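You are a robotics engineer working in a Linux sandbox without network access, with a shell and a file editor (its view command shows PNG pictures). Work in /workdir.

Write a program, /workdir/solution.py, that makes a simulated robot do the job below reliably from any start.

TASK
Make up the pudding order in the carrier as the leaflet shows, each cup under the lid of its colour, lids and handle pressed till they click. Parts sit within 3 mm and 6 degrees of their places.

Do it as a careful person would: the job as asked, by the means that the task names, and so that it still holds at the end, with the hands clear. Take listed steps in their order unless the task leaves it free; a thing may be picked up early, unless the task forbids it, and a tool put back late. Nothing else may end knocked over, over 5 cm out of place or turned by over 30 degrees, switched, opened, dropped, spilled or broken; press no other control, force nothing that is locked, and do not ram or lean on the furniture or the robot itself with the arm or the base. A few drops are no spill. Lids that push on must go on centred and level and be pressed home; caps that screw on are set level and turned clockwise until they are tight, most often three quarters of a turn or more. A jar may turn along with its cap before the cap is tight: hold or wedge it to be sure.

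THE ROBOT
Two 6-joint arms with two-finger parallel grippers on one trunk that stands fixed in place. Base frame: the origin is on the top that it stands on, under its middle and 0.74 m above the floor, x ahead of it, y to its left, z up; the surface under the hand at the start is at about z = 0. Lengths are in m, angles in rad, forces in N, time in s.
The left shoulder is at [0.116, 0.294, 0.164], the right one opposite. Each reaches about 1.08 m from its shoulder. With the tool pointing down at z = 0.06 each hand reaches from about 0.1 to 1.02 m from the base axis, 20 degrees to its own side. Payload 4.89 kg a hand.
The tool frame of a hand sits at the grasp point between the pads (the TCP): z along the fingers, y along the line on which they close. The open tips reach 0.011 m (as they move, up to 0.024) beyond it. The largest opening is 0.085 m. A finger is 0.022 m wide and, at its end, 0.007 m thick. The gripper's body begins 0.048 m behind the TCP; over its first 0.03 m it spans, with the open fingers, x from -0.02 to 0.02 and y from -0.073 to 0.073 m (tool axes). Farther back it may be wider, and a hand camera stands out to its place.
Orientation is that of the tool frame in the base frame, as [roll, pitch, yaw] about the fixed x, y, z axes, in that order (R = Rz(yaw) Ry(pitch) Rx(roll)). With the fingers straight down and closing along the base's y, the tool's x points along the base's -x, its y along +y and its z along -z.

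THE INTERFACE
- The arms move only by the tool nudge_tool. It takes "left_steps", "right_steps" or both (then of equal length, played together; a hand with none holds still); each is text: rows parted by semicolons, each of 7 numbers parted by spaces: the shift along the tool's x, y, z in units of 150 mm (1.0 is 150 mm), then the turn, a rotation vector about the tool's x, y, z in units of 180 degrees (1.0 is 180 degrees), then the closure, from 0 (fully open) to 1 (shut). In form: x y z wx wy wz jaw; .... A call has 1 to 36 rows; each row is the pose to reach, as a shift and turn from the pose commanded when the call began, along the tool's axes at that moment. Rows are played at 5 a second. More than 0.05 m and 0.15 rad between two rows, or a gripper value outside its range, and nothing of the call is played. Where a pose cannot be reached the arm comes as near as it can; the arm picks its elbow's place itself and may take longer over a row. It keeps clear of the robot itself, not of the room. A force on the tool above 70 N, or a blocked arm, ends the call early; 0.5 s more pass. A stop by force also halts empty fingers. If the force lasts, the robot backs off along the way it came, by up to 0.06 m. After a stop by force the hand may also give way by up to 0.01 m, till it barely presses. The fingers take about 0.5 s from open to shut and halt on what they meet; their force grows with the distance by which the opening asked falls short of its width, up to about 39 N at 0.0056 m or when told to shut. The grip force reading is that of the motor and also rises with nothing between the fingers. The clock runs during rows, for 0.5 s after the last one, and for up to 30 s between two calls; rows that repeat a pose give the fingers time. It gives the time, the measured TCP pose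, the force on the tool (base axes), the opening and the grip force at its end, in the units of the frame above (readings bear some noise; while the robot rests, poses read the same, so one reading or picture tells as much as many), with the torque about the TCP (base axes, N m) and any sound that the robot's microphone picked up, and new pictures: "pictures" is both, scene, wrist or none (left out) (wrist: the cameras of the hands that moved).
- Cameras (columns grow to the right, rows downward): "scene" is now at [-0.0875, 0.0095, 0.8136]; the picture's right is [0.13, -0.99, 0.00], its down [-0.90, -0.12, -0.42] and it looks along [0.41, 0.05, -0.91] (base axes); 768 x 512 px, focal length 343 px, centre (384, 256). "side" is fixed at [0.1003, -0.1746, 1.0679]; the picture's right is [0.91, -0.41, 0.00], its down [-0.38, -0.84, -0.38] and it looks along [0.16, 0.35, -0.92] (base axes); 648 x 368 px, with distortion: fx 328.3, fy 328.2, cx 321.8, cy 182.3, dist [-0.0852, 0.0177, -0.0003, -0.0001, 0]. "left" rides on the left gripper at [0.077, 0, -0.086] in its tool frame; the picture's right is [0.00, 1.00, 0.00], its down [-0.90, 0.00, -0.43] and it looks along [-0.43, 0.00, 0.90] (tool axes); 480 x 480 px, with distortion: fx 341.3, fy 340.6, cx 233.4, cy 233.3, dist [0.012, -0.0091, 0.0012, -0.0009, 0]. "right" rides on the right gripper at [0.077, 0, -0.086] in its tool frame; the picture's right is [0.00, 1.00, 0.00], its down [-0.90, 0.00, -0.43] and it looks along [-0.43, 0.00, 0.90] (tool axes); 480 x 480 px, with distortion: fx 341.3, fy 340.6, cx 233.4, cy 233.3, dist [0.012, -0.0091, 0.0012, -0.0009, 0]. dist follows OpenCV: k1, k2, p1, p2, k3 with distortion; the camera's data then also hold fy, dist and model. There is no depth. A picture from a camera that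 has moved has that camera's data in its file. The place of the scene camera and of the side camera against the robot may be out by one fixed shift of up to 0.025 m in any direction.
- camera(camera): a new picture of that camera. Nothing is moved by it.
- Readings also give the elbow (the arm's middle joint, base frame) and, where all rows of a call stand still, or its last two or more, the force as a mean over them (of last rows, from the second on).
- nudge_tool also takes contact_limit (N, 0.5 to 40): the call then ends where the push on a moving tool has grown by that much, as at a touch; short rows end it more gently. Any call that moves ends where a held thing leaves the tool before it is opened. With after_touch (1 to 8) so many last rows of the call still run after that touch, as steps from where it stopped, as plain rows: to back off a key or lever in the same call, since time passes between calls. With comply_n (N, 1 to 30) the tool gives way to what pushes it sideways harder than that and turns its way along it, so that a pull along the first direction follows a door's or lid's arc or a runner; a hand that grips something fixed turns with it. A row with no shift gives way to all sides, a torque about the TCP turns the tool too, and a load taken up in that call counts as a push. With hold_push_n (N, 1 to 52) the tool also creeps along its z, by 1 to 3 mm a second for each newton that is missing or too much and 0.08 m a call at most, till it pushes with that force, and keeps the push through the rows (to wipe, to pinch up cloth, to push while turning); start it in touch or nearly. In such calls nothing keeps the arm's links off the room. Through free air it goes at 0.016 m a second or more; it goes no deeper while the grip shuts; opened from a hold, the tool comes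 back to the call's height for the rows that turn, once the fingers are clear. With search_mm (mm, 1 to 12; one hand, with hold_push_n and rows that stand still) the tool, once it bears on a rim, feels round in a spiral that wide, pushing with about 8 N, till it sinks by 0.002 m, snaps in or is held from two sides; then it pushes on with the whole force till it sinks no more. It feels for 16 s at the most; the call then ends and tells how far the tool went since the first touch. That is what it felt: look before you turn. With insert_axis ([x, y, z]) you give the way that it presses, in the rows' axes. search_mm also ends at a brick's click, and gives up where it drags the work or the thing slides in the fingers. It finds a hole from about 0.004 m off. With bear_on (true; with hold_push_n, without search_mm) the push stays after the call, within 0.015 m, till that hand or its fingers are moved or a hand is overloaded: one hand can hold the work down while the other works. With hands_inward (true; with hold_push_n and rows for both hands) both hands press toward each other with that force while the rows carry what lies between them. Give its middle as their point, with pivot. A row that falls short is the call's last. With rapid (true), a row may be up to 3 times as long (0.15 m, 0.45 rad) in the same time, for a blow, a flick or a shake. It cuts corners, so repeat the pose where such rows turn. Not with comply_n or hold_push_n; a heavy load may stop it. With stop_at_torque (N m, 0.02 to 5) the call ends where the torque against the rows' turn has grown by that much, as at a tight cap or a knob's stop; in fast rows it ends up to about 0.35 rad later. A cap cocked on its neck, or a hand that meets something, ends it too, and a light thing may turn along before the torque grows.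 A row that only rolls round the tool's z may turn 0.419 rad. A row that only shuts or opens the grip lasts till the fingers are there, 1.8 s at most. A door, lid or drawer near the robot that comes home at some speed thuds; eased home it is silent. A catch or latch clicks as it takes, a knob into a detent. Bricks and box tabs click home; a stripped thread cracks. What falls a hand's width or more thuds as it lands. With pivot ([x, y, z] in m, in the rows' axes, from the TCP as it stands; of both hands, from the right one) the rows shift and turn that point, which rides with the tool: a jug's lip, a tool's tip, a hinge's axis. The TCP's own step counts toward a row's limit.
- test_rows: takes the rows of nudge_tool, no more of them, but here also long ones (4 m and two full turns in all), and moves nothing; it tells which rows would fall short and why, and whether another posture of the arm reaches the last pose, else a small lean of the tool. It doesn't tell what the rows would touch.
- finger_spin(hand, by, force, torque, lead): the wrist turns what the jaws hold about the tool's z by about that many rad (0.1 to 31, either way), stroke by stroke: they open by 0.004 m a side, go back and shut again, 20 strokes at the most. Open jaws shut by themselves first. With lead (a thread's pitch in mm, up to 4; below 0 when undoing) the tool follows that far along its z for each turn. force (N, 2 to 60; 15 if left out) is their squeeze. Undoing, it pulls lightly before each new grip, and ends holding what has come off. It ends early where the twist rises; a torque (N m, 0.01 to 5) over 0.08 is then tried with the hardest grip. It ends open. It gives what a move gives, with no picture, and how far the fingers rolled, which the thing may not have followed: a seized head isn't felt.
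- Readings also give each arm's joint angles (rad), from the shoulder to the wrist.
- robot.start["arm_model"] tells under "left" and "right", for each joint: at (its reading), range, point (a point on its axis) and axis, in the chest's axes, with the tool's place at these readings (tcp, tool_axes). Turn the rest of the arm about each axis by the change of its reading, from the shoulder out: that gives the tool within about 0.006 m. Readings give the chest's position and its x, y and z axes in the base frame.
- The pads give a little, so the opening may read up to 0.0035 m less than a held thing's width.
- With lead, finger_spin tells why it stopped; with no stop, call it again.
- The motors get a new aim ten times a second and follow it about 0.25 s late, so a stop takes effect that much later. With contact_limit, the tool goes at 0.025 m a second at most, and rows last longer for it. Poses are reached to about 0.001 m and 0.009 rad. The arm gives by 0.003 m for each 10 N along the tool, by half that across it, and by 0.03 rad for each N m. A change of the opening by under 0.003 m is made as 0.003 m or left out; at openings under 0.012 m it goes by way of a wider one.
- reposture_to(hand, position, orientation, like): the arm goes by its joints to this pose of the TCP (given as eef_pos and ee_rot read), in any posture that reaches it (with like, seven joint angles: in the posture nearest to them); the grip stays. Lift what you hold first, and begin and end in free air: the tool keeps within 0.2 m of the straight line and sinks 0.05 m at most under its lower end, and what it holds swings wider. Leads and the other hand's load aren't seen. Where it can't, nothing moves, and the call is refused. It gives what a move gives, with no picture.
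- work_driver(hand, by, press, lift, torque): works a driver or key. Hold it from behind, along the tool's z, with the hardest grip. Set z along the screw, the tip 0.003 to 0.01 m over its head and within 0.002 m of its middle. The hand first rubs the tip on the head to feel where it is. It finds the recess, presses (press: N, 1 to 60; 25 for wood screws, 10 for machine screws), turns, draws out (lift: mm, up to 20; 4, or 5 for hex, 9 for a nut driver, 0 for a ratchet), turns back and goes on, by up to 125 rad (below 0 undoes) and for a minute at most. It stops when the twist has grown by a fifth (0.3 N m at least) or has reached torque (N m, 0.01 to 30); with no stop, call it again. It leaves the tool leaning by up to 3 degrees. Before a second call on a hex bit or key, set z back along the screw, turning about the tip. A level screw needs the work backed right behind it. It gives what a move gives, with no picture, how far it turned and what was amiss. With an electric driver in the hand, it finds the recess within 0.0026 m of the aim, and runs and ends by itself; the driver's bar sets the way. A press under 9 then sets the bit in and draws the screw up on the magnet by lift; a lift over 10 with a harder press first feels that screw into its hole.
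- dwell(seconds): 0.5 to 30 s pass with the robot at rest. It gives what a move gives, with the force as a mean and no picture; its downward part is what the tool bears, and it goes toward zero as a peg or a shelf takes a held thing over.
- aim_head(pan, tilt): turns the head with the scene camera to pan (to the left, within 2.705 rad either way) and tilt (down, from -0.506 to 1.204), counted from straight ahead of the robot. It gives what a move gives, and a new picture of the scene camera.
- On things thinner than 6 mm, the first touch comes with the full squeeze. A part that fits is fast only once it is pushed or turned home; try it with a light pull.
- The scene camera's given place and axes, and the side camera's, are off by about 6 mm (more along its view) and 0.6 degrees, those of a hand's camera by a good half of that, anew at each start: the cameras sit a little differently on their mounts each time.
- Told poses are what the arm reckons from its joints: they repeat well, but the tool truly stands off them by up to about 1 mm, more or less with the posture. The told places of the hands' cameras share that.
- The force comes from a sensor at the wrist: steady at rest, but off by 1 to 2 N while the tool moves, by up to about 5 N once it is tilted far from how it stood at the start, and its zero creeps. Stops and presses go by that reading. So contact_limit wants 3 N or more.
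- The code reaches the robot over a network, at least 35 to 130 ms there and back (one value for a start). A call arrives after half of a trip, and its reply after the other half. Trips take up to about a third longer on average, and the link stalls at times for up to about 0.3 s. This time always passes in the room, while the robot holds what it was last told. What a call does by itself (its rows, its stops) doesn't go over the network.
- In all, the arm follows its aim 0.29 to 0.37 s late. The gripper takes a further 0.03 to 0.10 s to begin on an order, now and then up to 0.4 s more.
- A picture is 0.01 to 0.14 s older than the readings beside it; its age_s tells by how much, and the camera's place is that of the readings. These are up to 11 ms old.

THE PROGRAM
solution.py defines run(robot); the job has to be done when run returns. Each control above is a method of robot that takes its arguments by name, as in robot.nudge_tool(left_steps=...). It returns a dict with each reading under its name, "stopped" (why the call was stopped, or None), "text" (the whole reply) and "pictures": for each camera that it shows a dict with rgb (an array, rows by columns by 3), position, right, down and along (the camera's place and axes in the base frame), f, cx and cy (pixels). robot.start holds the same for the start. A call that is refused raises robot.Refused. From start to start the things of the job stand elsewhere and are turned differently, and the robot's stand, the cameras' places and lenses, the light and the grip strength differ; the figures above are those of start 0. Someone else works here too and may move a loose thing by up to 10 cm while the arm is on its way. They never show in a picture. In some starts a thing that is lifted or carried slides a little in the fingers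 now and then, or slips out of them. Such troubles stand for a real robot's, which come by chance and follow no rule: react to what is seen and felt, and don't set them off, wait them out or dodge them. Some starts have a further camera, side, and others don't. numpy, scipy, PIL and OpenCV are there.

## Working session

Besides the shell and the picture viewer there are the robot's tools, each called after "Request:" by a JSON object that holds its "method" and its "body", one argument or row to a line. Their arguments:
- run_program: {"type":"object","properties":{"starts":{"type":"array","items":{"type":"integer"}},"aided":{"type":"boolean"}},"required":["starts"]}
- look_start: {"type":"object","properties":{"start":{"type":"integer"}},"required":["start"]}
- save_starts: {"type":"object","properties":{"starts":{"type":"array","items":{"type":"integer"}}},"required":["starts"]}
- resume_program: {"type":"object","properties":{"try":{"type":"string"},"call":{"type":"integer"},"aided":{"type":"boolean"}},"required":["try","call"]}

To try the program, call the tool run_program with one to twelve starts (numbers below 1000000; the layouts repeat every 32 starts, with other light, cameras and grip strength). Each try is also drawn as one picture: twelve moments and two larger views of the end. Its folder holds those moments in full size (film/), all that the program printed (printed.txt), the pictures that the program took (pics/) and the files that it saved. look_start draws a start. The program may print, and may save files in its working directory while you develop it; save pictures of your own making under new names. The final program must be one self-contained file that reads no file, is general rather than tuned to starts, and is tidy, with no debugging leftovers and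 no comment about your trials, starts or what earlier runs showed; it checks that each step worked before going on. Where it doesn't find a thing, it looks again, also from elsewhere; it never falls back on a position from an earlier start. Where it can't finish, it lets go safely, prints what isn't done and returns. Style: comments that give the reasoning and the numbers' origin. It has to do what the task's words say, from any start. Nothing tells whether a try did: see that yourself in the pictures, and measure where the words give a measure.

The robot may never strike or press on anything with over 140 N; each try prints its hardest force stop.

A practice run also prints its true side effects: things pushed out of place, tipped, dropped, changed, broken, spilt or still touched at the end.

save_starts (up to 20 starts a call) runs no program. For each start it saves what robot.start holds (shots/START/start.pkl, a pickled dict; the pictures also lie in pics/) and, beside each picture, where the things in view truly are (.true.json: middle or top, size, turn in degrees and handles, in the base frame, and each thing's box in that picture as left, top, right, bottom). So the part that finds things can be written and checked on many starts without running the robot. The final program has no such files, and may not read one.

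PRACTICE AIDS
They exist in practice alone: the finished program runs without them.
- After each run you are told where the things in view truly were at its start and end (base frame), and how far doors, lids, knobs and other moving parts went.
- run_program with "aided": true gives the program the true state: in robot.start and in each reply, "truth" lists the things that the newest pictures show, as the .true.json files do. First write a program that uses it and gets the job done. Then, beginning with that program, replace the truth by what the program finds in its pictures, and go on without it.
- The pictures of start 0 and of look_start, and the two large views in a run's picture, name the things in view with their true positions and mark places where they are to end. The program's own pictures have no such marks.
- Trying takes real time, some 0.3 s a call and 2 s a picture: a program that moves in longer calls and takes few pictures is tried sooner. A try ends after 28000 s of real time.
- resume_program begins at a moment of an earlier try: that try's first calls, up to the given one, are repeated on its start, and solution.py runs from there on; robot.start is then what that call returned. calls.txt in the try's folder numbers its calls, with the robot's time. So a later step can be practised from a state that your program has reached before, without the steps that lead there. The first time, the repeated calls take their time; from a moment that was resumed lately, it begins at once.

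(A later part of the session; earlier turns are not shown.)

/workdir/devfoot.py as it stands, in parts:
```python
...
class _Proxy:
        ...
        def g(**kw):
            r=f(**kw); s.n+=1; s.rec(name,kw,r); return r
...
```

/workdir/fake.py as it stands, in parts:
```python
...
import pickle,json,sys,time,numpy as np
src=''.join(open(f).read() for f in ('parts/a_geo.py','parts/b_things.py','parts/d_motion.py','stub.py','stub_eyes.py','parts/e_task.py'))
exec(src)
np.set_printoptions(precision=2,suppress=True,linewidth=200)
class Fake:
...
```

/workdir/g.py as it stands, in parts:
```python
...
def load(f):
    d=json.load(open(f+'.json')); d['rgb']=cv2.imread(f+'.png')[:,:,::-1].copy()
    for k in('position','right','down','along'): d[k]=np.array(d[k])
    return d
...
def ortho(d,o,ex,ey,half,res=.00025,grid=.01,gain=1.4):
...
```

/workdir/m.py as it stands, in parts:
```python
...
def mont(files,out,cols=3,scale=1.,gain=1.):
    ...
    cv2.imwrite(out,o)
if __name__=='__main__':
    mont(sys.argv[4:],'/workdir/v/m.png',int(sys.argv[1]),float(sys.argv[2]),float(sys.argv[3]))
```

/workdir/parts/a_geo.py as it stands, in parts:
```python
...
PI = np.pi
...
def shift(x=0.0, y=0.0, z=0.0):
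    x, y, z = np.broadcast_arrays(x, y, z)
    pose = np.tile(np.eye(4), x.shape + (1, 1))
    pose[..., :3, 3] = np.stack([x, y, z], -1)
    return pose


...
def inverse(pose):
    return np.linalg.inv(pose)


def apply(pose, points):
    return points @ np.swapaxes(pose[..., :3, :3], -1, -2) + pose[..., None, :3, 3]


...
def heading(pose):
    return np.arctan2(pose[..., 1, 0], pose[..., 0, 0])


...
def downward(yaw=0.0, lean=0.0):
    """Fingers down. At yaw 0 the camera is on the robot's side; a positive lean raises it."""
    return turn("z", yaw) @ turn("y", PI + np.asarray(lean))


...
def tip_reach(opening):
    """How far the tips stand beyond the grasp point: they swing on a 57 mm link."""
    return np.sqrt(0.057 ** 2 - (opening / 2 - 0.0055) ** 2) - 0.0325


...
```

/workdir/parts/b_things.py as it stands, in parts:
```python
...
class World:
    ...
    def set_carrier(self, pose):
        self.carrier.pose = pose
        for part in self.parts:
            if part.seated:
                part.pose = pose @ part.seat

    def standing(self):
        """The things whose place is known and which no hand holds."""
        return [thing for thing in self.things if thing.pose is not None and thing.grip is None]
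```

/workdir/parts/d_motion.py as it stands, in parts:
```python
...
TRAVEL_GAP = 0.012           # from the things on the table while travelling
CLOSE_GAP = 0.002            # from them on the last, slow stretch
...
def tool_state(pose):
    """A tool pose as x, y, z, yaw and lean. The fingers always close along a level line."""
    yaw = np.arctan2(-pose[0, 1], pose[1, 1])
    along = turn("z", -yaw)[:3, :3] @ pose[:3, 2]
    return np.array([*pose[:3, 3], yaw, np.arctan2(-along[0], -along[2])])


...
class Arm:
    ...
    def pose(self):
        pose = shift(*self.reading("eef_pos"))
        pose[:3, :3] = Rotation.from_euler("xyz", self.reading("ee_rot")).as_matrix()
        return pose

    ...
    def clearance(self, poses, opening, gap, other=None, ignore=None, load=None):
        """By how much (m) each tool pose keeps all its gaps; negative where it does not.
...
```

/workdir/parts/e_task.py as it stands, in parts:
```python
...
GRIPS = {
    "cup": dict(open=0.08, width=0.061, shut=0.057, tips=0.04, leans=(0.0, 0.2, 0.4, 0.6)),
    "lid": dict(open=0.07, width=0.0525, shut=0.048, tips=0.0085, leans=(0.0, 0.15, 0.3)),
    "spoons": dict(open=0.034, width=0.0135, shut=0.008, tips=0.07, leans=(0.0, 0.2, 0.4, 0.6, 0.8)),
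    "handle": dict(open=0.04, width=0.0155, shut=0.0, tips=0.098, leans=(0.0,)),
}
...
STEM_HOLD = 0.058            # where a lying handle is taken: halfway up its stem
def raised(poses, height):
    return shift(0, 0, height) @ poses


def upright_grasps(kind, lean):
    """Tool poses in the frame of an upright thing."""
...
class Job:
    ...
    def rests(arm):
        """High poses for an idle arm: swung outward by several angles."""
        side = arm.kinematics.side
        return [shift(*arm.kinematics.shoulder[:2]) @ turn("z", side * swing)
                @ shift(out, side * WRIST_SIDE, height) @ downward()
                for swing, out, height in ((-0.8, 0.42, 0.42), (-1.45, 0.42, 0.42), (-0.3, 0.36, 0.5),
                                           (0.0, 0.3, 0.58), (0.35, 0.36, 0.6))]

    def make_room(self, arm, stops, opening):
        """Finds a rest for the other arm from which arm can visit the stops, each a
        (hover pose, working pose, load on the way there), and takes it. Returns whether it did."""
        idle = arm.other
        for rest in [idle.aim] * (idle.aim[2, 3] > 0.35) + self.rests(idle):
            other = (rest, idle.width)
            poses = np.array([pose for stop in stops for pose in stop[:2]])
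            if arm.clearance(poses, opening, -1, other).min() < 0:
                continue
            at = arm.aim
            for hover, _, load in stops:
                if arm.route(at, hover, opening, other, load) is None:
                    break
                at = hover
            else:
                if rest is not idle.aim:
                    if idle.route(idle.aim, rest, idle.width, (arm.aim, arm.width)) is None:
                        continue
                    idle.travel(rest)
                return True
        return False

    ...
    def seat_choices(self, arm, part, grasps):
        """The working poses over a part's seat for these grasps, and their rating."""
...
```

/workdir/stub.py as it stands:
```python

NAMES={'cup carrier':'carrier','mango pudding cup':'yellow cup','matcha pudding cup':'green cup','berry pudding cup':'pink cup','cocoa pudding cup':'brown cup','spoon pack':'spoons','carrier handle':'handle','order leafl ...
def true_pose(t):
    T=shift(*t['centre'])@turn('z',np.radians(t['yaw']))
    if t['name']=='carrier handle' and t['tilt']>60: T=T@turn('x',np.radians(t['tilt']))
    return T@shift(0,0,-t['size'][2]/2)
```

```bash
cd /workdir && sed -i 's/\[idle.aim\] \* (idle.aim\[2, 3\] > 0.35)/[idle.aim] * int(idle.aim[2, 3] > 0.35)/' parts/e_task.py && (timeout 550 python3 fake.py $(seq 0 15) > /tmp/f1.txt 2>&1 &  timeout 550 python3 fake.py $(seq 16 31) > /tmp/f2.txt 2>&1; wait); grep -hE "START|FAIL|SETBACK|cpu|Error|hand over" /tmp/f1.txt /tmp/f2.txt
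```

```text
START 0
   SETBACK no arm can bring the spoons to its place
   SETBACK no arm can bring the spoons to its place
   SETBACK no arm can bring the spoons to its place
   hand over left [ 0.41 -0.16  0.03 -1.59 -0.  ] [ 0.24 -0.06  0.19 -0.    1.61] [ 0.22 -0.06  0.25  1.57 -0.  ]
  cpu 2.5 sim 402.2
START 1
   SETBACK no arm can bring the spoons to its place
   SETBACK no arm can bring the spoons to its place
   SETBACK no arm can bring the spoons to its place
   hand over left [ 0.51 -0.2   0.03 -1.1  -0.  ] [0.23 0.07 0.19 0.52 1.61] [ 0.22  0.06  0.25 -1.05 -0.  ]
  cpu 3.0 sim 408.4
START 2
   hand over left [ 0.25 -0.31  0.03 -0.05 -0.  ] [ 0.24 -0.16  0.19 -0.    1.61] [ 0.22 -0.16  0.25 -1.57 -0.  ]
  cpu 2.7 sim 384.2
START 3
   hand over left [ 0.13 -0.19  0.03 -2.51 -0.  ] [ 0.23 -0.06  0.19 -0.    1.59] [ 0.22 -0.06  0.25  1.57 -0.  ]
  cpu 2.9 sim 432.6
START 4
   hand over right [ 0.48 -0.46  0.03  0.33 -0.  ] [ 0.37  0.25  0.24  0.52 -1.61] [ 0.38  0.26  0.3   2.09 -0.  ]
  cpu 2.5 sim 424.6
START 5
   SETBACK no way was found to stand the handle up
   SETBACK no way was found to stand the handle up
   SETBACK no way was found to stand the handle up
  cpu 1.9 sim 318.6
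START 6
   hand over left [ 0.22 -0.37  0.03 -1.33 -0.3 ] [0.31 0.27 0.19 1.05 1.31] [ 0.3   0.26  0.25  2.62 -0.  ]
  cpu 2.4 sim 418.0
START 7
   SETBACK no arm can bring the spoons to its place
   SETBACK no arm can bring the spoons to its place
   SETBACK no arm can bring the spoons to its place
   hand over left [ 0.08 -0.16  0.03 -0.98 -0.  ] [ 0.24 -0.16  0.19 -0.    1.61] [ 0.22 -0.16  0.25 -1.57 -0.  ]
  cpu 2.6 sim 411.0
START 8
   hand over right [ 0.46 -0.3   0.03  0.38 -0.  ] [ 0.31 -0.17  0.19 -1.05  1.61] [ 0.3  -0.16  0.25 -2.62 -0.  ]
  cpu 2.3 sim 390.2
START 9
   hand over left [ 0.3  -0.45  0.03  1.4   0.3 ] [0.31 0.17 0.18 1.05 1.94] [ 0.3   0.16  0.25  2.62 -0.  ]
  cpu 17.8 sim 411.6
START 10
   hand over left [ 0.39 -0.29  0.03 -1.57 -0.  ] [0.39 0.17 0.19 0.52 1.61] [ 0.38  0.16  0.25  2.09 -0.  ]
  cpu 2.5 sim 417.6
START 11
   hand over left [ 0.2  -0.33  0.03 -0.28  0.3 ] [ 0.24 -0.16  0.18 -0.    1.91] [ 0.22 -0.16  0.25  1.57 -0.  ]
  cpu 2.3 sim 403.4
START 12
   SETBACK no arm can bring the pink lid to its place
   SETBACK no arm can bring the pink lid to its place
   SETBACK no arm can bring the pink lid to its place
   hand over left [ 0.25 -0.39  0.03 -1.2  -0.  ] [ 0.29 -0.15  0.24 -1.05 -1.61] [ 0.3  -0.16  0.3   0.52 -0.  ]
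  cpu 13.4 sim 403.8
START 13
   SETBACK no arm can bring the spoons to its place
   SETBACK no arm can bring the spoons to its place
   SETBACK no arm can bring the spoons to its place
   hand over right [ 0.46 -0.41  0.03 -0.09 -0.  ] [ 0.31 -0.17  0.19 -1.05  1.61] [ 0.3  -0.16  0.25 -2.62 -0.  ]
  cpu 2.9 sim 395.8
START 14
   SETBACK no way was found to stand the handle up
   SETBACK no way was found to stand the handle up
   SETBACK no way was found to stand the handle up
  cpu 5.6 sim 379.6
START 15
   SETBACK no arm can bring the green lid to its place
   SETBACK no arm can bring the green lid to its place
   SETBACK no arm can bring the green lid to its place
   hand over right [ 0.32 -0.44  0.03 -0.86  0.3 ] [ 0.31 -0.17  0.18 -1.05  1.91] [ 0.3  -0.16  0.25 -2.62 -0.  ]
  cpu 2.7 sim 410.4
START 16
   hand over left [ 0.04 -0.14  0.03  0.12  0.3 ] [ 0.23 -0.05  0.23  0.52  1.91] [ 0.22 -0.06  0.3  -1.05 -0.  ]
  cpu 2.5 sim 393.2
START 17
   hand over left [ 0.19 -0.25  0.03 -2.71 -0.  ] [ 0.23 -0.16  0.19 -0.    1.55] [ 0.22 -0.16  0.25 -1.57 -0.  ]
  cpu 2.5 sim 401.2
START 18
   hand over left [ 0.3  -0.36  0.03 -0.4  -0.  ] [ 0.38 -0.24  0.24 -1.57 -1.61] [ 0.38 -0.26  0.3  -0.   -0.  ]
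  cpu 2.6 sim 422.2
START 19
   hand over right [ 0.47 -0.43  0.03  0.86 -0.  ] [ 0.37  0.25  0.24  0.52 -1.61] [ 0.38  0.26  0.3   2.09 -0.  ]
  cpu 2.1 sim 357.6
START 20
   SETBACK no arm can bring the pink lid to its place
   SETBACK no arm can bring the pink lid to its place
   SETBACK no arm can bring the pink lid to its place
   hand over right [ 0.49 -0.32  0.03 -0.21 -0.  ] [ 0.38  0.25  0.3   1.57 -1.64] [ 0.38  0.26  0.36 -0.   -0.  ]
  cpu 2.9 sim 384.0
START 21
   hand over left [ 0.23 -0.37  0.03 -2.23 -0.3 ] [ 0.24 -0.16  0.19 -0.    1.31] [ 0.22 -0.16  0.25 -1.57 -0.  ]
  cpu 2.5 sim 408.6
START 22
   SETBACK no way was found to stand the handle up
   SETBACK no way was found to stand the handle up
   SETBACK no way was found to stand the handle up
  cpu 2.3 sim 366.0
START 23
   hand over left [ 0.4  -0.25  0.03 -0.94 -0.  ] [ 0.37 -0.25  0.24 -0.52 -1.61] [ 0.38 -0.26  0.3   1.05 -0.  ]
  cpu 2.4 sim 393.2
START 24
   hand over left [ 0.36 -0.31  0.03  0.4  -0.  ] [0.39 0.17 0.19 0.52 1.61] [ 0.38  0.16  0.25  2.09 -0.  ]
  cpu 2.3 sim 406.4
START 25
   hand over right [ 0.46 -0.2   0.03  0.05 -0.  ] [ 0.37  0.15  0.24  1.05 -1.61] [ 0.38  0.16  0.3  -0.52 -0.  ]
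  cpu 2.5 sim 421.0
START 26
   hand over right [ 0.35 -0.55  0.03 -1.1   0.3 ] [ 0.29  0.25  0.19  1.05 -1.31] [ 0.3   0.26  0.25 -0.52 -0.  ]
  cpu 2.3 sim 411.8
START 27
   hand over left [ 0.29 -0.42  0.03 -2.41 -0.  ] [0.31 0.17 0.19 1.05 1.61] [ 0.3   0.16  0.25  2.62 -0.  ]
  cpu 2.5 sim 436.4
START 28
   SETBACK no way was found to stand the handle up
   SETBACK no way was found to stand the handle up
   SETBACK no way was found to stand the handle up
  cpu 2.3 sim 379.0
START 29
   hand over left [ 0.2  -0.26  0.03 -1.59 -0.  ] [ 0.29 -0.15  0.24 -1.05 -1.61] [ 0.3  -0.16  0.3   0.52 -0.  ]
  cpu 2.2 sim 387.6
START 30
   SETBACK no arm can bring the pink lid to its place
   SETBACK no arm can bring the pink lid to its place
   SETBACK no arm can bring the pink lid to its place
   hand over left [ 0.29 -0.2   0.03 -1.27 -0.  ] [ 0.38 -0.24  0.24 -1.57 -1.61] [ 0.38 -0.26  0.3  -0.   -0.  ]
  cpu 2.6 sim 396.4
START 31
   hand over right [ 0.33 -0.48  0.03 -0.4   0.3 ] [ 0.38  0.24  0.19  1.57 -1.31] [ 0.38  0.26  0.25 -0.   -0.  ]
  cpu 2.4 sim 426.0
```

```bash
cd /workdir && cat > lay.py <<'EOF'
import json,sys,numpy as np,cv2
exec(open('parts/a_geo.py').read());exec(open('stub.py').read())
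def layout(n):
    th={}
    import glob
    for f in glob.glob(f'shots/{n}/pics/*.true.json'):
        for t in json.load(open(f))['things']: th[NAMES[t['name']]]=t
    return th
if __name__=='__main__':
    ims=[]
    for n in map(int,sys.argv[1:]):
        im=np.full((330,500,3),255,np.uint8);S=400
        P=lambda x,y:(int(250-y*S),int(290-x*S))
        for y in(.42,-.42): cv2.circle(im,P(.06,y),int(.075*S),(120,120,120),-1)
        cv2.circle(im,P(0,0),int(.047*S),(120,120,120),-1)
        for k,t in layout(n).items():
            c=t['centre'];col={'yellow':(0,200,230),'green':(0,160,0),'pink':(180,100,255),'brown':(20,60,110)}.get(k.split()[0],(0,0,0))
            T=true_pose(t)
            if 'cup' in k: cv2.circle(im,P(*c[:2]),int(.031*S),col,-1)
            elif 'lid' in k: cv2.circle(im,P(*c[:2]),int(.034*S),col,2)
            elif k=='handle':
                for a,b in(((0,0,0),(0,0,.112)),((-.04,0,.112),(.04,0,.112))):
                    q=apply(T,np.array([a,b],float));cv2.line(im,P(*q[0,:2]),P(*q[1,:2]),(255,0,0),4)
            else:
                s=np.array(t['size'])/2;q=apply(T,np.array([[a*s[0],b*s[1],0] for a,b in((1,1),(1,-1),(-1,-1),(-1,1))]))
                cv2.polylines(im,[np.array([P(*p[:2]) for p in q])],True,(0,0,255) if k=='spoons' else col,2)
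                if k=='carrier': cv2.circle(im,P(*apply(T,np.array([[0,-.077,0]]))[0,:2]),4,(0,0,255),-1)
        cv2.putText(im,str(n),(5,20),0,.7,(0,0,0),2);cv2.rectangle(im,(0,0),(499,329),(0,0,0));ims.append(im)
    while len(ims)%3: ims.append(ims[0]*0)
    cv2.imwrite('v/m.png',np.vstack([np.hstack(ims[i:i+3]) for i in range(0,len(ims),3)]))
EOF
python3 lay.py 0 1 7 13 12 15 20 30 5 14 22 28
```

```text
(no output)
```

View /workdir/v/m.png

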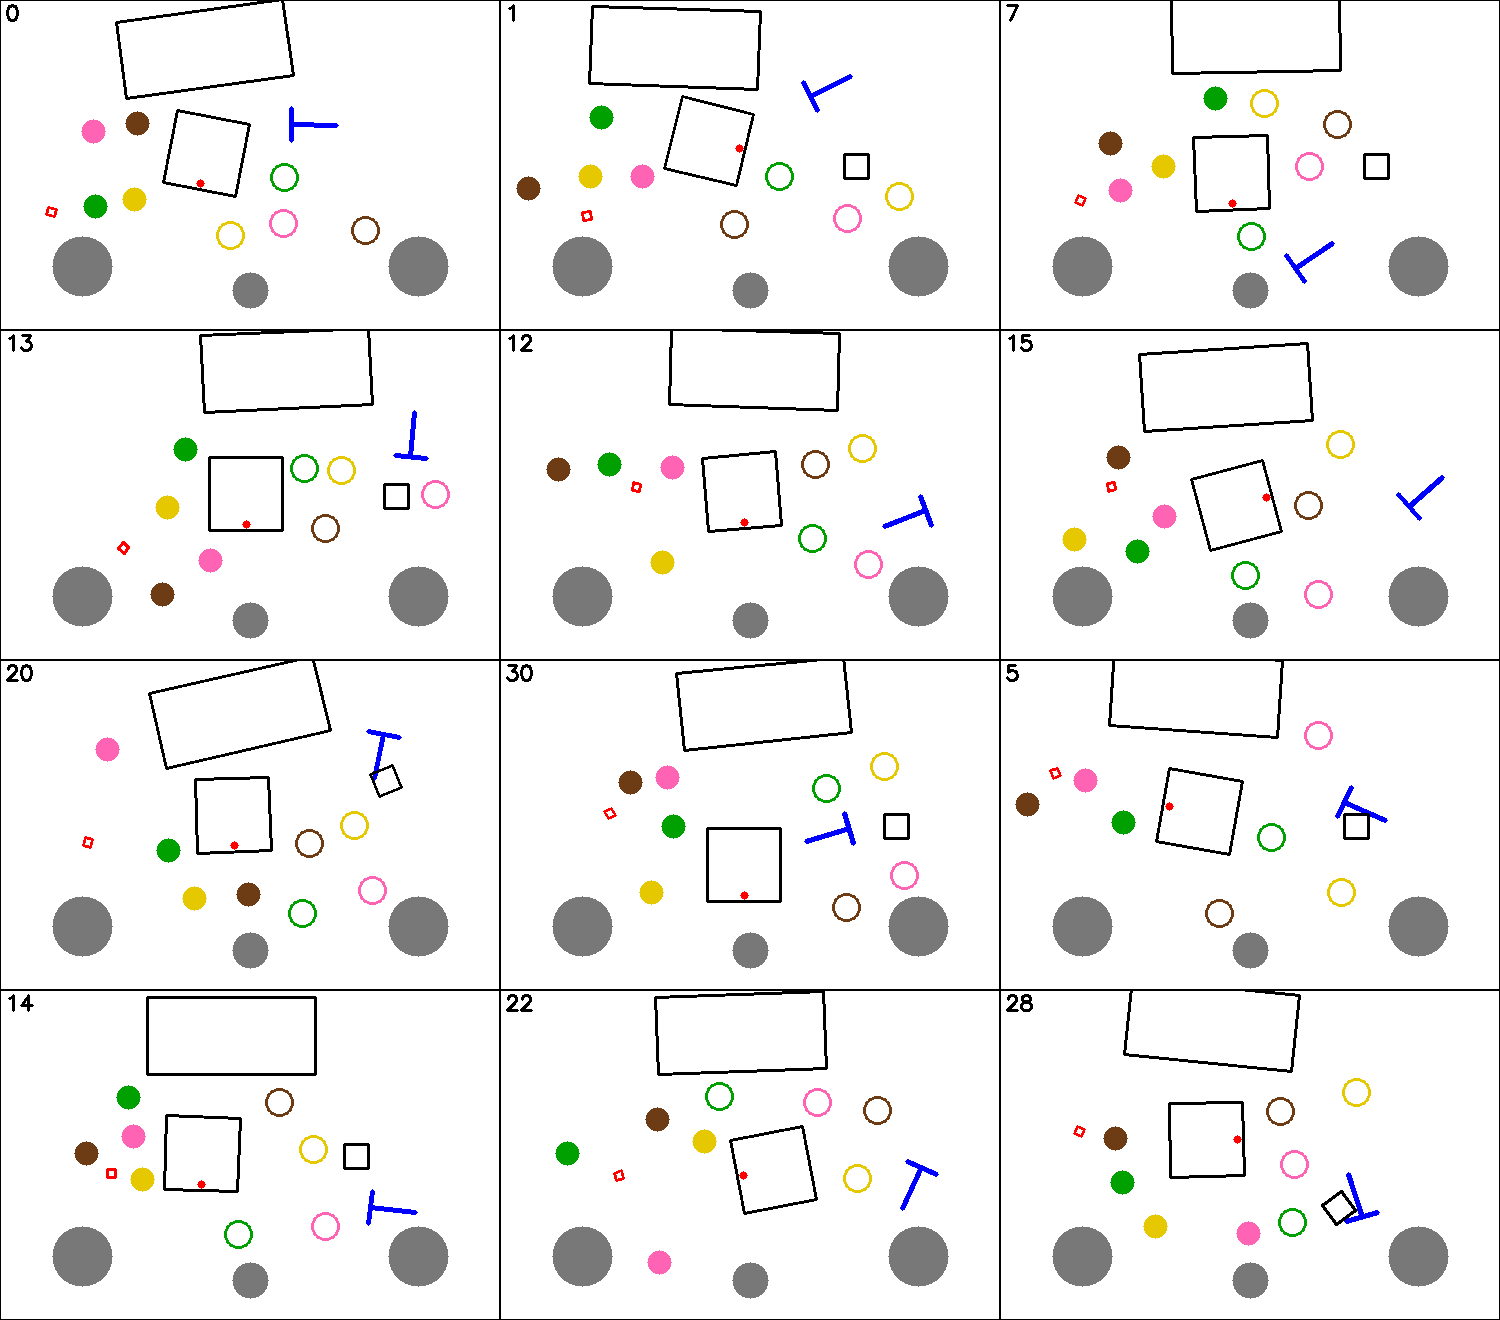

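```bash
cd /workdir && cat > dbg.py <<'EOF'
import sys
argv=sys.argv;sys.argv=argv[:1]
exec(open('fake.py').read().replace("exec(src)","exec(src.replace('        return np.minimum.reduce(gaps)','        self.gaps=np.array(gaps)\\n        return np.minimum.reduce(gaps)'))"))
print=_p
np.set_printoptions(precision=3,suppress=True,linewidth=200)
def names(w,part,other=False): return ['joint','forearm','ped','base','shoulder','upper','postfoot','postplate','pole','pole2']+(['o%d'%i for i in range(9)]+['ohand'] if other else [])+[t.name for t in w.standing() if t is not part]+['room']
for a in argv[1:]:
    n,name=a.split(':');f=Fake(int(n));j=Job(f);w=j.world
    part=[p for p in w.parts if p.name==name.replace('_',' ')][0]
    for p in w.parts:
        if p is part: break
        p.seated=True
    w.set_carrier(w.carrier.pose)
    print('==',n,name,part.pose[:3,3],np.degrees(heading(part.pose)))
    for arm in j.rig.arms:
      for lean in (0,.15,-.15,.3,-.3,.45,-.45,.6,-.6,.8,-.8,1.1,-1.1):
        if part.kind=='handle':
            stem=part.pose@shift(0,0,STEM_HOLD)
            P=shift(*stem[:3,3])@downward(heading(stem)+PI/2+np.array([0,PI]),lean)@shift(0,0,stem[2,3]-.002-.008*abs(lean)-tip_reach(.014))
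        else: P=part.pose@upright_grasps(part.kind,lean)
        out=[]
        r=np.minimum(arm.clearance(P,GRIPS[part.kind]['open'],CLOSE_GAP,ignore=part),arm.clearance(raised(P,.1),GRIPS[part.kind]['open'],TRAVEL_GAP,ignore=part));i=r.argmax()
        for Q,g in((P,CLOSE_GAP),(raised(P,.1),TRAVEL_GAP)):
            c=arm.clearance(Q,GRIPS[part.kind]['open'],g,ignore=part);out.append((round(c[i],3),names(w,part)[arm.gaps[:,i].argmin()]))
        if r[i]>-.02: 
            s=''
            if part.kind!='handle': s=j.seat_choices(arm,part,upright_grasps(part.kind,lean))[1].max()
            print(arm.hand,lean,round(tool_state(P[i])[3],2),*out,s)
EOF
python3 dbg.py 0:spoons 1:spoons 7:spoons 13:spoons 12:pink_lid 15:green_lid 20:pink_lid 30:pink_lid 5:handle 14:handle 22:handle 28:handle 2>&1 | sed 's/np.float64//g'
```

```text
== 0 spoons [0.195 0.496 0.   ] -105.00000000000001
left -0.45 -1.83 ((-0.012), 'joint') ((-0.012), 'joint') 0.2332342093699405
left 0.6 1.31 ((-0.004), 'shoulder') ((-0.007), 'shoulder') 0.29628555003116225
left -0.6 -1.83 ((-0.014), 'joint') ((-0.014), 'joint') 0.22122902381893803
== 1 spoons [0.185 0.407 0.   ] -83.0
left 0.8 -1.45 ((-0.009), 'ped') ((-0.008), 'forearm') 0.279647909407161
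left -0.8 1.69 ((-0.009), 'ped') ((0.003), 'base') 0.2581699273859712
left 1.1 -1.45 ((-0.019), 'forearm') ((-0.019), 'forearm') -0.14151047972877628
left -1.1 1.69 ((-0.009), 'ped') ((0.004), 'base') 0.04901982620875382
right 0.15 -1.45 ((-0.005), 'pole2') ((0.005), 'pole2') 0.29264453443025795
right -0.15 1.69 ((-0.005), 'pole2') ((0.005), 'pole2') 0.2826857046521918
right 0.3 -1.45 ((0.009), 'pole2') ((0.024), 'joint') 0.2872349059267731
right -0.3 1.69 ((0.009), 'pole2') ((0.025), 'pole2') 0.2673130693923155
right 0.45 -1.45 ((0.02), 'pole2') ((0.024), 'joint') 0.29582474754110355
right -0.45 1.69 ((0.02), 'pole2') ((0.04), 'pole2') 0.26594378499046156
right 0.6 -1.45 ((0.023), 'joint') ((0.023), 'joint') 0.30320162495754094
right -0.6 1.69 ((0.026), 'pole2') ((0.049), 'pole2') 0.26340380022145654
right 0.8 -1.45 ((0.019), 'joint') ((0.019), 'joint') 0.2514534130541848
right -0.8 1.69 ((0.03), 'pole2') ((0.053), 'pole2') 0.19869203566654997
right 1.1 -1.45 ((-0.01), 'pink lid') ((0.008), 'joint') -inf
right -1.1 1.69 ((-0.01), 'pink lid') ((0.046), 'pole2') -inf
== 7 spoons [0.223 0.423 0.   ] -114.00000000000001
right 0 1.15 ((-0.015), 'pole2') ((-0.015), 'pole2') 0.3389053274334278
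right 0.15 -1.99 ((-0.014), 'joint') ((-0.014), 'joint') 0.31912982171954024
right -0.15 1.15 ((-0.009), 'pole2') ((-0.003), 'pole2') 0.3113046290964857
right 0.3 -1.99 ((-0.014), 'joint') ((-0.014), 'joint') 0.3122886538251913
right -0.3 1.15 ((-0.002), 'pole2') ((0.011), 'pole2') 0.29673576570377075
right 0.45 -1.99 ((-0.014), 'joint') ((-0.014), 'joint') 0.31914798789527427
right -0.45 1.15 ((0.003), 'pole2') ((0.022), 'pole2') 0.2960840636239741
right 0.6 -1.99 ((-0.015), 'joint') ((-0.015), 'joint') 0.3244616950048207
right -0.6 1.15 ((0.004), 'pole2') ((0.028), 'pole2') 0.2942756712297782
right 0.8 -1.99 ((-0.015), 'joint') ((-0.015), 'joint') 0.2694054906391909
right -0.8 1.15 ((-0.002), 'pole2') ((0.027), 'pole2') 0.23084476114771718
right 1.1 -1.99 ((-0.018), 'pole2') ((-0.017), 'joint') 0.06283845882970862
right -1.1 1.15 ((-0.018), 'pole2') ((0.009), 'pole2') 0.017425056246671844
== 13 spoons [0.18  0.316 0.   ] -129.0
left 0.45 -2.25 ((-0.013), 'shoulder') ((0.02), 'joint') 0.31499959290756996
left -0.45 0.89 ((-0.013), 'shoulder') ((0.02), 'joint') 0.28635734915578426
left 0.6 -2.25 ((-0.004), 'joint') ((0.02), 'joint') 0.3209019335284941
left -0.6 0.89 ((-0.004), 'joint') ((0.02), 'joint') 0.28265597054498054
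left 0.8 -2.25 ((-0.006), 'forearm') ((-0.006), 'forearm') 0.26659638507201194
left -0.8 0.89 ((-0.0), 'joint') ((0.012), 'forearm') 0.07443797187552526
left -1.1 0.89 ((-0.006), 'forearm') ((-0.006), 'forearm') -0.1760486508260609
right 0 0.89 ((0.024), 'pole2') ((0.04), 'pole2') 0.3349981905023234
right 0.15 -2.25 ((0.014), 'joint') ((0.014), 'joint') 0.3156746548070963
right -0.15 0.89 ((0.034), 'pole2') ((0.058), 'pole2') 0.30687540665970414
right 0.3 -2.25 ((0.014), 'joint') ((0.014), 'joint') 0.3092399749337677
right -0.3 0.89 ((0.042), 'pole2') ((0.067), 'forearm') 0.29167903833441267
right 0.45 -2.25 ((0.014), 'joint') ((0.014), 'joint') 0.3164776254210775
right -0.45 0.89 ((0.044), 'pole2') ((0.063), 'forearm') 0.29024328879575484
right 0.6 -2.25 ((0.013), 'joint') ((0.013), 'joint') 0.3221536204084118
right -0.6 0.89 ((0.04), 'pole2') ((0.059), 'forearm') 0.28741964107536866
right 0.8 -2.25 ((0.01), 'joint') ((0.01), 'joint') 0.2675695701788103
right -0.8 0.89 ((0.024), 'pole2') ((0.043), 'pole') 0.18002925195137365
right 1.1 -2.25 ((-0.02), 'pole2') ((0.002), 'joint') 0.06170950891424379
right -1.1 0.89 ((-0.02), 'pole2') ((0.016), 'pole') -0.2131274054332611
== 12 pink_lid [ 0.138 -0.295  0.   ] -34.00000000000001
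left 0 0.72 ((0.014), 'pole2') ((0.043), 'pole2') 0.6310153585084168
left 0.15 1.24 ((0.028), 'pole2') ((0.044), 'joint') 0.623244664406849
left -0.15 -1.9 ((0.028), 'pole2') ((0.061), 'pole2') 0.5788471709775309
left 0.3 0.45 ((0.031), 'room') ((0.06), 'pole2') 0.5609185114089615
left -0.3 -2.69 ((0.031), 'room') ((0.06), 'pole2') 0.5125457359816747
left 0.45 0.19 ((0.03), 'room') ((0.055), 'pole2') 0.4892710918427684
left -0.45 -2.95 ((0.03), 'room') ((0.055), 'pole2') 0.43851699640989633
left 0.6 -0.07 ((0.029), 'room') ((0.045), 'pole2') 0.40974962375891166
left -0.6 3.07 ((0.029), 'room') ((0.045), 'pole2') 0.3583895808624191
left 0.8 0.19 ((0.026), 'room') ((0.038), 'joint') 0.29408814295861607
left -0.8 2.81 ((0.004), 'room') ((0.035), 'pole2') 0.24506086211465056
left 1.1 -0.07 ((-0.004), 'room') ((0.032), 'joint') 0.10645975696940824
right 0.3 1.5 ((-0.017), 'base') ((-0.013), 'shoulder') 0.6960103800721602
right -0.3 -2.16 ((-0.006), 'joint') ((-0.008), 'shoulder') 0.6725060639852676
right 0.45 1.24 ((-0.001), 'shoulder') ((0.01), 'shoulder') 0.6295433659420803
right -0.45 -2.43 ((0.002), 'joint') ((0.006), 'shoulder') 0.5933425197762587
right 0.6 0.98 ((0.01), 'joint') ((0.018), 'shoulder') 0.556471090039557
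right -0.6 -2.16 ((0.01), 'joint') ((0.017), 'joint') 0.5063479295818385
right 0.8 0.98 ((0.021), 'joint') ((0.025), 'shoulder') 0.4277888043240241
right -0.8 -2.16 ((0.004), 'room') ((0.007), 'joint') 0.3691968588474382
right 1.1 0.19 ((-0.004), 'room') ((-0.002), 'shoulder') 0.26014493140162726
== 15 green_lid [0.111 0.012 0.   ] 19.0
left 0 2.43 ((-0.013), 'postplate') ((-0.01), 'postplate') 0.7809813938148527
left 0.15 -0.72 ((-0.004), 'postplate') ((-0.009), 'postplate') 0.7489383312013114
left -0.15 2.43 ((-0.01), 'postplate') ((-0.009), 'postplate') 0.7338441240056764
left 0.3 -0.72 ((-0.006), 'postplate') ((-0.008), 'postplate') 0.6929130381755619
left -0.3 -2.29 ((-0.003), 'postplate') ((0.0), 'postplate') 0.6623960470393515
left 0.45 0.86 ((-0.006), 'postplate') ((0.001), 'postplate') 0.6284639056603804
left -0.45 -2.29 ((0.002), 'yellow lid') ((0.001), 'postplate') 0.5818489085231322
left 0.6 -0.45 ((0.007), 'pink cup') ((0.003), 'postplate') 0.5573333766908259
left -0.6 -2.29 ((-0.001), 'yellow lid') ((0.001), 'postplate') 0.4935541092660807
left 0.8 0.86 ((-0.004), 'yellow lid') ((0.002), 'postplate') 0.45531911727212737
left -0.8 -2.02 ((-0.006), 'joint') ((-0.007), 'postplate') 0.36614603498670584
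left 1.1 -0.98 ((-0.005), 'pink cup') ((-0.013), 'postplate') 0.2961650226206638
right 0 2.43 ((-0.013), 'postplate') ((-0.01), 'postplate') 0.8961942459446822
right 0.15 -0.72 ((-0.004), 'postplate') ((-0.009), 'postplate') 0.8573101144583133
right -0.15 2.43 ((-0.01), 'postplate') ((-0.009), 'postplate') 0.8553247275356426
right 0.3 -0.72 ((-0.006), 'postplate') ((-0.008), 'postplate') 0.7936816796955386
right -0.3 -2.29 ((-0.003), 'postplate') ((0.0), 'postplate') 0.7898254454439582
right 0.45 0.86 ((-0.006), 'postplate') ((0.001), 'postplate') 0.7207350269142402
right -0.45 -2.29 ((-0.001), 'joint') ((-0.001), 'joint') 0.7152416310162055
right 0.6 -0.45 ((0.007), 'pink cup') ((0.003), 'postplate') 0.6401300007903731
right -0.6 -2.29 ((-0.004), 'joint') ((-0.004), 'joint') 0.6333596688393834
right 0.8 0.86 ((-0.004), 'yellow lid') ((0.002), 'postplate') 0.5239060254299
right -0.8 -2.29 ((-0.012), 'carrier') ((-0.008), 'joint') 0.5162221030837695
right 1.1 -0.98 ((-0.005), 'pink cup') ((-0.013), 'postplate') 0.3402006156571692
== 20 pink_lid [ 0.148 -0.305  0.   ] 51.0
left 0 0.89 ((0.01), 'pole2') ((0.036), 'pole2') 0.6695690528691555
left 0.15 1.15 ((0.025), 'pole2') ((0.054), 'joint') 0.6327823790259397
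left -0.15 -1.99 ((0.025), 'pole2') ((0.054), 'pole2') 0.6268442131449419
left 0.3 0.89 ((0.031), 'room') ((0.064), 'pole2') 0.571497130137033
left -0.3 -2.78 ((0.031), 'room') ((0.052), 'pole2') 0.559688989323573
left 0.45 0.89 ((0.03), 'room') ((0.072), 'joint') 0.501099882015184
left -0.45 -3.04 ((0.03), 'room') ((0.048), 'pole2') 0.4835689015075816
left 0.6 0.89 ((0.029), 'room') ((0.057), 'joint') 0.37433476015474826
left -0.6 2.98 ((0.029), 'room') ((0.039), 'pole2') 0.36421667509738154
left 0.8 0.89 ((0.026), 'room') ((0.038), 'joint') 0.26687323048957134
left -0.8 2.72 ((0.004), 'room') ((0.03), 'joint') 0.24986737255668445
left 1.1 -0.16 ((-0.004), 'room') ((0.038), 'joint') 0.13170038545649032
right 0.3 1.41 ((-0.02), 'base') ((-0.016), 'shoulder') 0.6996352123910492
right -0.3 -2.25 ((-0.008), 'base') ((-0.012), 'shoulder') 0.6778953943091988
right 0.45 1.41 ((-0.002), 'joint') ((0.004), 'shoulder') 0.6328980537028253
right -0.45 -2.51 ((0.001), 'joint') ((0.003), 'shoulder') 0.5994887442183049
right 0.6 0.89 ((0.009), 'shoulder') ((0.016), 'shoulder') 0.5595765274933137
right -0.6 -2.25 ((0.009), 'joint') ((0.016), 'shoulder') 0.5134667475306747
right 0.8 0.89 ((0.02), 'joint') ((0.022), 'shoulder') 0.430200992270393
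right -0.8 -2.25 ((0.004), 'room') ((0.008), 'joint') 0.37867028018358895
right 1.1 0.89 ((-0.004), 'room') ((0.028), 'shoulder') 0.2726791162532679
== 30 pink_lid [ 0.187 -0.387  0.   ] 28.0
left 0 0.49 ((-0.018), 'pole2') ((-0.009), 'pole2') 0.6704115080133479
left 0.15 0.75 ((-0.001), 'pole2') ((0.009), 'pole2') 0.6339811150081683
left -0.15 -2.39 ((-0.001), 'pole2') ((0.009), 'pole2') 0.6273425575611927
left 0.3 0.75 ((0.015), 'pole2') ((0.025), 'pole2') 0.5729859789392351
left -0.3 -2.39 ((0.015), 'pole2') ((0.025), 'pole2') 0.5598957157494344
left 0.45 0.49 ((0.029), 'pole2') ((0.035), 'pole2') 0.5026793134386731
left -0.45 -2.65 ((0.029), 'pole2') ((0.035), 'pole2') 0.4835527866872919
left 0.6 0.49 ((0.029), 'room') ((0.047), 'pole2') 0.42442470708803354
left -0.6 -2.39 ((0.029), 'room') ((0.05), 'pole2') 0.36330480335395765
left 0.8 0.75 ((0.026), 'room') ((0.034), 'joint') 0.12169684351653501
left -0.8 -2.65 ((0.004), 'room') ((0.032), 'joint') 0.248791114356124
left 1.1 0.49 ((-0.004), 'room') ((0.003), 'joint') 0.07754983037764154
right 0.45 0.75 ((-0.008), 'shoulder') ((-0.011), 'shoulder') 0.6498313664865745
right -0.45 -2.91 ((-0.002), 'joint') ((-0.008), 'shoulder') 0.616058280773113
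right 0.6 0.49 ((0.003), 'shoulder') ((0.005), 'shoulder') 0.5762077521994128
right -0.6 -2.65 ((0.005), 'joint') ((0.005), 'shoulder') 0.5302516717760868
right 0.8 0.49 ((0.011), 'ped') ((0.013), 'shoulder') 0.47064562420285155
right -0.8 -2.65 ((0.004), 'room') ((0.013), 'shoulder') 0.3971979838406961
right 1.1 0.49 ((-0.004), 'room') ((0.018), 'shoulder') 0.30576393220389736
== 5 handle [ 0.323 -0.338  0.013] 155.0
left 0 -2.01 ((-0.01), 'holder') ((0.069), 'pole2') 
left 0.15 1.13 ((-0.01), 'holder') ((0.072), 'holder') 
left -0.15 -2.01 ((-0.01), 'holder') ((0.072), 'holder') 
left 0.3 -2.01 ((-0.009), 'holder') ((0.038), 'pole2') 
left -0.3 1.13 ((-0.009), 'holder') ((0.038), 'pole2') 
left 0.45 -2.01 ((-0.008), 'holder') ((0.023), 'pole2') 
left -0.45 1.13 ((-0.008), 'holder') ((0.023), 'pole2') 
left 0.6 -2.01 ((-0.007), 'holder') ((0.009), 'pole2') 
left -0.6 1.13 ((-0.007), 'holder') ((0.009), 'pole2') 
left 0.8 1.13 ((-0.008), 'holder') ((0.037), 'joint') 
left -0.8 -2.01 ((-0.008), 'holder') ((0.037), 'joint') 
left 1.1 1.13 ((-0.014), 'yellow lid') ((0.008), 'joint') 
right 0 -2.01 ((-0.01), 'holder') ((0.028), 'joint') 
right 0.15 1.13 ((-0.01), 'holder') ((0.035), 'joint') 
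right -0.15 -2.01 ((-0.01), 'holder') ((0.035), 'joint') 
right 0.3 -2.01 ((-0.009), 'holder') ((0.015), 'joint') 
right -0.3 1.13 ((-0.009), 'holder') ((0.015), 'joint') 
right 0.45 1.13 ((-0.01), 'holder') ((0.031), 'forearm') 
right -0.45 -2.01 ((-0.01), 'holder') ((0.049), 'forearm') 
right 0.6 1.13 ((-0.009), 'holder') ((0.023), 'forearm') 
right -0.6 -2.01 ((-0.009), 'holder') ((0.041), 'forearm') 
right 0.8 1.13 ((-0.008), 'holder') ((0.017), 'forearm') 
right -0.8 -2.01 ((-0.008), 'holder') ((0.034), 'joint') 
right 1.1 1.13 ((-0.007), 'holder') ((0.015), 'forearm') 
== 14 handle [ 0.168 -0.413  0.013] 173.0
left 0 -1.69 ((-0.009), 'pole2') ((0.007), 'pole2') 
left 0.15 1.45 ((0.005), 'pole2') ((0.024), 'joint') 
left -0.15 -1.69 ((0.005), 'pole2') ((0.026), 'pole2') 
left 0.3 1.45 ((0.017), 'pole2') ((0.025), 'joint') 
left -0.3 -1.69 ((0.017), 'pole2') ((0.042), 'pole2') 
left 0.45 1.45 ((0.024), 'room') ((0.025), 'joint') 
left -0.45 -1.69 ((0.024), 'room') ((0.053), 'pole2') 
left 0.6 1.45 ((0.024), 'joint') ((0.024), 'joint') 
left -0.6 -1.69 ((0.024), 'room') ((0.058), 'pole2') 
left 0.8 1.45 ((0.021), 'joint') ((0.021), 'joint') 
left -0.8 -1.69 ((0.005), 'room') ((0.058), 'pole2') 
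left 1.1 1.45 ((-0.013), 'room') ((0.01), 'joint') 
right 0.6 1.45 ((-0.004), 'joint') ((0.008), 'shoulder') 
right -0.6 -1.69 ((-0.004), 'joint') ((0.008), 'shoulder') 
right 0.8 1.45 ((0.0), 'ped') ((0.004), 'forearm') 
right -0.8 -1.69 ((0.0), 'ped') ((0.013), 'ped') 
right 1.1 1.45 ((-0.004), 'room') ((0.006), 'forearm') 
== 22 handle [ 0.179 -0.382  0.013] 65.0
left 0 2.71 ((-0.009), 'pole2') ((-0.006), 'pole2') 
left 0.15 -0.44 ((0.001), 'pole2') ((0.002), 'pole2') 
left -0.15 2.71 ((0.001), 'pole2') ((0.002), 'pole2') 
left 0.3 -0.44 ((0.012), 'pole2') ((-0.016), 'joint') 
left -0.3 2.71 ((0.012), 'pole2') ((-0.016), 'joint') 
right -0.3 2.71 ((-0.002), 'joint') ((0.0), 'joint') 
right 0.45 -0.44 ((-0.006), 'shoulder') ((0.026), 'shoulder') 
right -0.45 2.71 ((-0.004), 'joint') ((-0.004), 'joint') 
right 0.6 -0.44 ((0.015), 'joint') ((0.032), 'joint') 
right -0.6 2.71 ((-0.008), 'joint') ((-0.008), 'joint') 
right 0.8 -0.44 ((0.023), 'room') ((0.04), 'shoulder') 
right -0.8 2.71 ((-0.011), 'joint') ((-0.011), 'joint') 
right 1.1 -0.44 ((-0.004), 'room') ((0.044), 'room') 
== 28 handle [ 0.264 -0.247  0.013] -73.0
left 0 0.3 ((-0.003), 'holder') ((0.061), 'pole2') 
left 0.15 0.3 ((-0.002), 'holder') ((0.068), 'pole2') 
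left -0.15 -2.84 ((-0.002), 'holder') ((0.068), 'pole2') 
left 0.3 0.3 ((-0.002), 'holder') ((0.073), 'holder') 
left -0.3 -2.84 ((-0.002), 'holder') ((0.073), 'holder') 
left 0.45 0.3 ((-0.002), 'holder') ((0.069), 'joint') 
left -0.45 -2.84 ((-0.002), 'holder') ((0.069), 'joint') 
left 0.6 0.3 ((-0.001), 'holder') ((0.055), 'joint') 
left -0.6 -2.84 ((-0.001), 'holder') ((0.055), 'joint') 
left 0.8 0.3 ((-0.001), 'holder') ((0.039), 'joint') 
left -0.8 -2.84 ((-0.001), 'holder') ((0.039), 'joint') 
left 1.1 0.3 ((-0.004), 'room') ((0.018), 'joint') 
right 0.15 0.3 ((-0.002), 'shoulder') ((0.017), 'shoulder') 
right -0.15 -2.84 ((-0.009), 'joint') ((-0.009), 'joint') 
right 0.3 0.3 ((-0.002), 'holder') ((0.027), 'joint') 
right -0.3 -2.84 ((-0.011), 'joint') ((-0.011), 'joint') 
right 0.45 0.3 ((-0.002), 'holder') ((0.034), 'joint') 
right -0.45 -2.84 ((-0.013), 'joint') ((-0.013), 'joint') 
right 0.6 0.3 ((-0.001), 'holder') ((0.041), 'joint') 
right -0.6 -2.84 ((-0.015), 'joint') ((-0.015), 'joint') 
right 0.8 0.3 ((-0.001), 'holder') ((0.05), 'joint') 
right -0.8 -2.84 ((-0.016), 'joint') ((-0.016), 'joint') 
right 1.1 0.3 ((-0.004), 'room') ((0.062), 'joint') 
```

```bash
cd /workdir && python3 -c "
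import pickle,numpy as np
s=pickle.load(open('shots/0/start.pkl','rb'))
for h in('left','right'):
    m=s['arm_model'][h];print(h,m['range'],m['point'][:2],m['at'])
"; cat m.py g.py | head -70; ls runs runs/007_start23/pics | head -40
```

```text
left [[-2.96706, 2.96706], [-1.65806, 1.95477], [0.0, 0.0], [0.03491, 2.86234], [-1.15192, 4.76475], [-2.96706, 2.96706], [-3.05433, 3.05433]] [[0.06, 0.42, 0.0], [0.1164, 0.2941, 0.0]] [-0.42115, -0.13945, 0.0, 1.69838, 1.56032, 1.57062, -0.42202]
right [[-2.96706, 2.96706], [-1.65806, 1.95477], [0.0, 0.0], [0.03491, 2.86234], [-1.15192, 4.76475], [-2.96706, 2.96706], [-3.05433, 3.05433]] [[0.06, -0.42, 0.0], [-0.0031, -0.2973, 0.0]] [0.47456, 0.33493, 0.0, 1.261, 1.59645, 1.57097, 0.47403]
import sys,cv2,numpy as np,os
def mont(files,out,cols=3,scale=1.,gain=1.):
    ims=[]
    for f in files:
        im=cv2.imread(f) if isinstance(f,str) else f
        im=cv2.resize(im,None,fx=scale,fy=scale,interpolation=cv2.INTER_CUBIC if scale>1 else cv2.INTER_AREA)
        if gain!=1: im=np.clip(255*(im/255.)**(1/gain),0,255).astype(np.uint8)
        if isinstance(f,str): cv2.putText(im,os.path.basename(f)[:-4],(4,16),0,.5,(0,0,255),1)
        ims.append(im)
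    H=max(i.shape[0] for i in ims);W=max(i.shape[1] for i in ims)
    rows=(len(ims)+cols-1)//cols
    o=np.zeros((rows*H,cols*W,3),np.uint8)
    for k,i in enumerate(ims): o[k//cols*H:k//cols*H+i.shape[0],k%cols*W:k%cols*W+i.shape[1]]=i
    cv2.imwrite(out,o)
if __name__=='__main__':
    mont(sys.argv[4:],'/workdir/v/m.png',int(sys.argv[1]),float(sys.argv[2]),float(sys.argv[3]))
import json,cv2,numpy as np
def load(f):
    d=json.load(open(f+'.json')); d['rgb']=cv2.imread(f+'.png')[:,:,::-1].copy()
    for k in('position','right','down','along'): d[k]=np.array(d[k])
    return d
def proj(d,P):
    Q=(P-d['position'])@np.array([d['right'],d['down'],d['along']]).T
    x=Q[...,0]/Q[...,2];y=Q[...,1]/Q[...,2]
    k1,k2,p1,p2,k3=d.get('dist',[0]*5);r=x*x+y*y;s=1+r*(k1+r*(k2+r*k3))
    return np.stack([d['cx']+d['f']*(x*s+2*p1*x*y+p2*(r+2*x*x)),d['cy']+d.get('fy',d['f'])*(y*s+p1*(r+2*y*y)+2*p2*x*y)],-1)
def ortho(d,o,ex,ey,half,res=.00025,grid=.01,gain=1.4):
    a=np.arange(-half,half+res/2,res);X,Y=np.meshgrid(a,-a)
    uv=proj(d,np.array(o)+X[...,None]*np.array(ex)+Y[...,None]*np.array(ey)).astype(np.float32)
    im=cv2.remap(d['rgb'][:,:,::-1].copy(),uv[...,0],uv[...,1],cv2.INTER_CUBIC)
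    im=(255*(im/255.)**(1/gain)).astype(np.uint8)
    o=im.copy();n=len(a)//2;k=int(round(grid/res))
    for i in range(n%k,len(a),k):
        c=(0,0,255) if i==n else (255,255,0)
        o[i,:]=c;o[:,i]=c
    return cv2.addWeighted(im,.75,o,.25,0)
def ax(yaw):
    y=np.radians(yaw);return [np.cos(y),np.sin(y),0],[-np.sin(y),np.cos(y),0]
runs:
003_start1
004_start0
005_start12
006_start12
007_start23
008_start23

runs/007_start23/pics:
000_left.json
000_left.png
000_right.json
000_right.png
000_scene.json
000_scene.png
000_side.json
000_side.png
005_right.json
005_right.png
007_right.json
007_right.png
009_right.json
009_right.png
012_right.json
012_right.png
019_right.json
019_right.png
```

```bash
cd /workdir && cat > t1.py <<'EOF'
from lay import *
import g,m
ims=[]
for n in range(32):
    L=layout(n);h=L.get('handle');o=L.get('holder')
    if h and o:
        q=apply(inverse(true_pose(h)),np.array([o['centre']]))[0]
        if np.hypot(q[0],q[2]-.06)<.1: print(n,h['tilt'],h['centre'][2],'holder in handle frame x,z',q[[0,2]].round(3))
    if h and h['tilt']<80: print('upright',n)
    if not h: print('no handle',n)
for n in(5,20,28):
    L=layout(n)
    for c in('scene','side','right'):
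        d=g.load(f'shots/{n}/pics/000_{c}');ims.append(g.ortho(d,[*L['handle']['centre'][:2],.01],[0,-1,0],[1,0,0],.1,.0005,.05))
m.mont(ims,'v/m.png',3)
EOF
python3 t1.py
```

```text
2 92 0.011 holder in handle frame x,z [-0.052  0.002]
5 92 0.011 holder in handle frame x,z [0.042 0.061]
6 92 0.011 holder in handle frame x,z [-0.09   0.043]
9 94 0.012 holder in handle frame x,z [-0.007 -0.023]
18 92 0.011 holder in handle frame x,z [0.091 0.027]
20 94 0.012 holder in handle frame x,z [-0.029 -0.001]
23 92 0.011 holder in handle frame x,z [-0.078  0.019]
26 92 0.011 holder in handle frame x,z [ 0.009 -0.033]
27 92 0.011 holder in handle frame x,z [0.06  0.078]
28 92 0.011 holder in handle frame x,z [-0.048  0.074]
```

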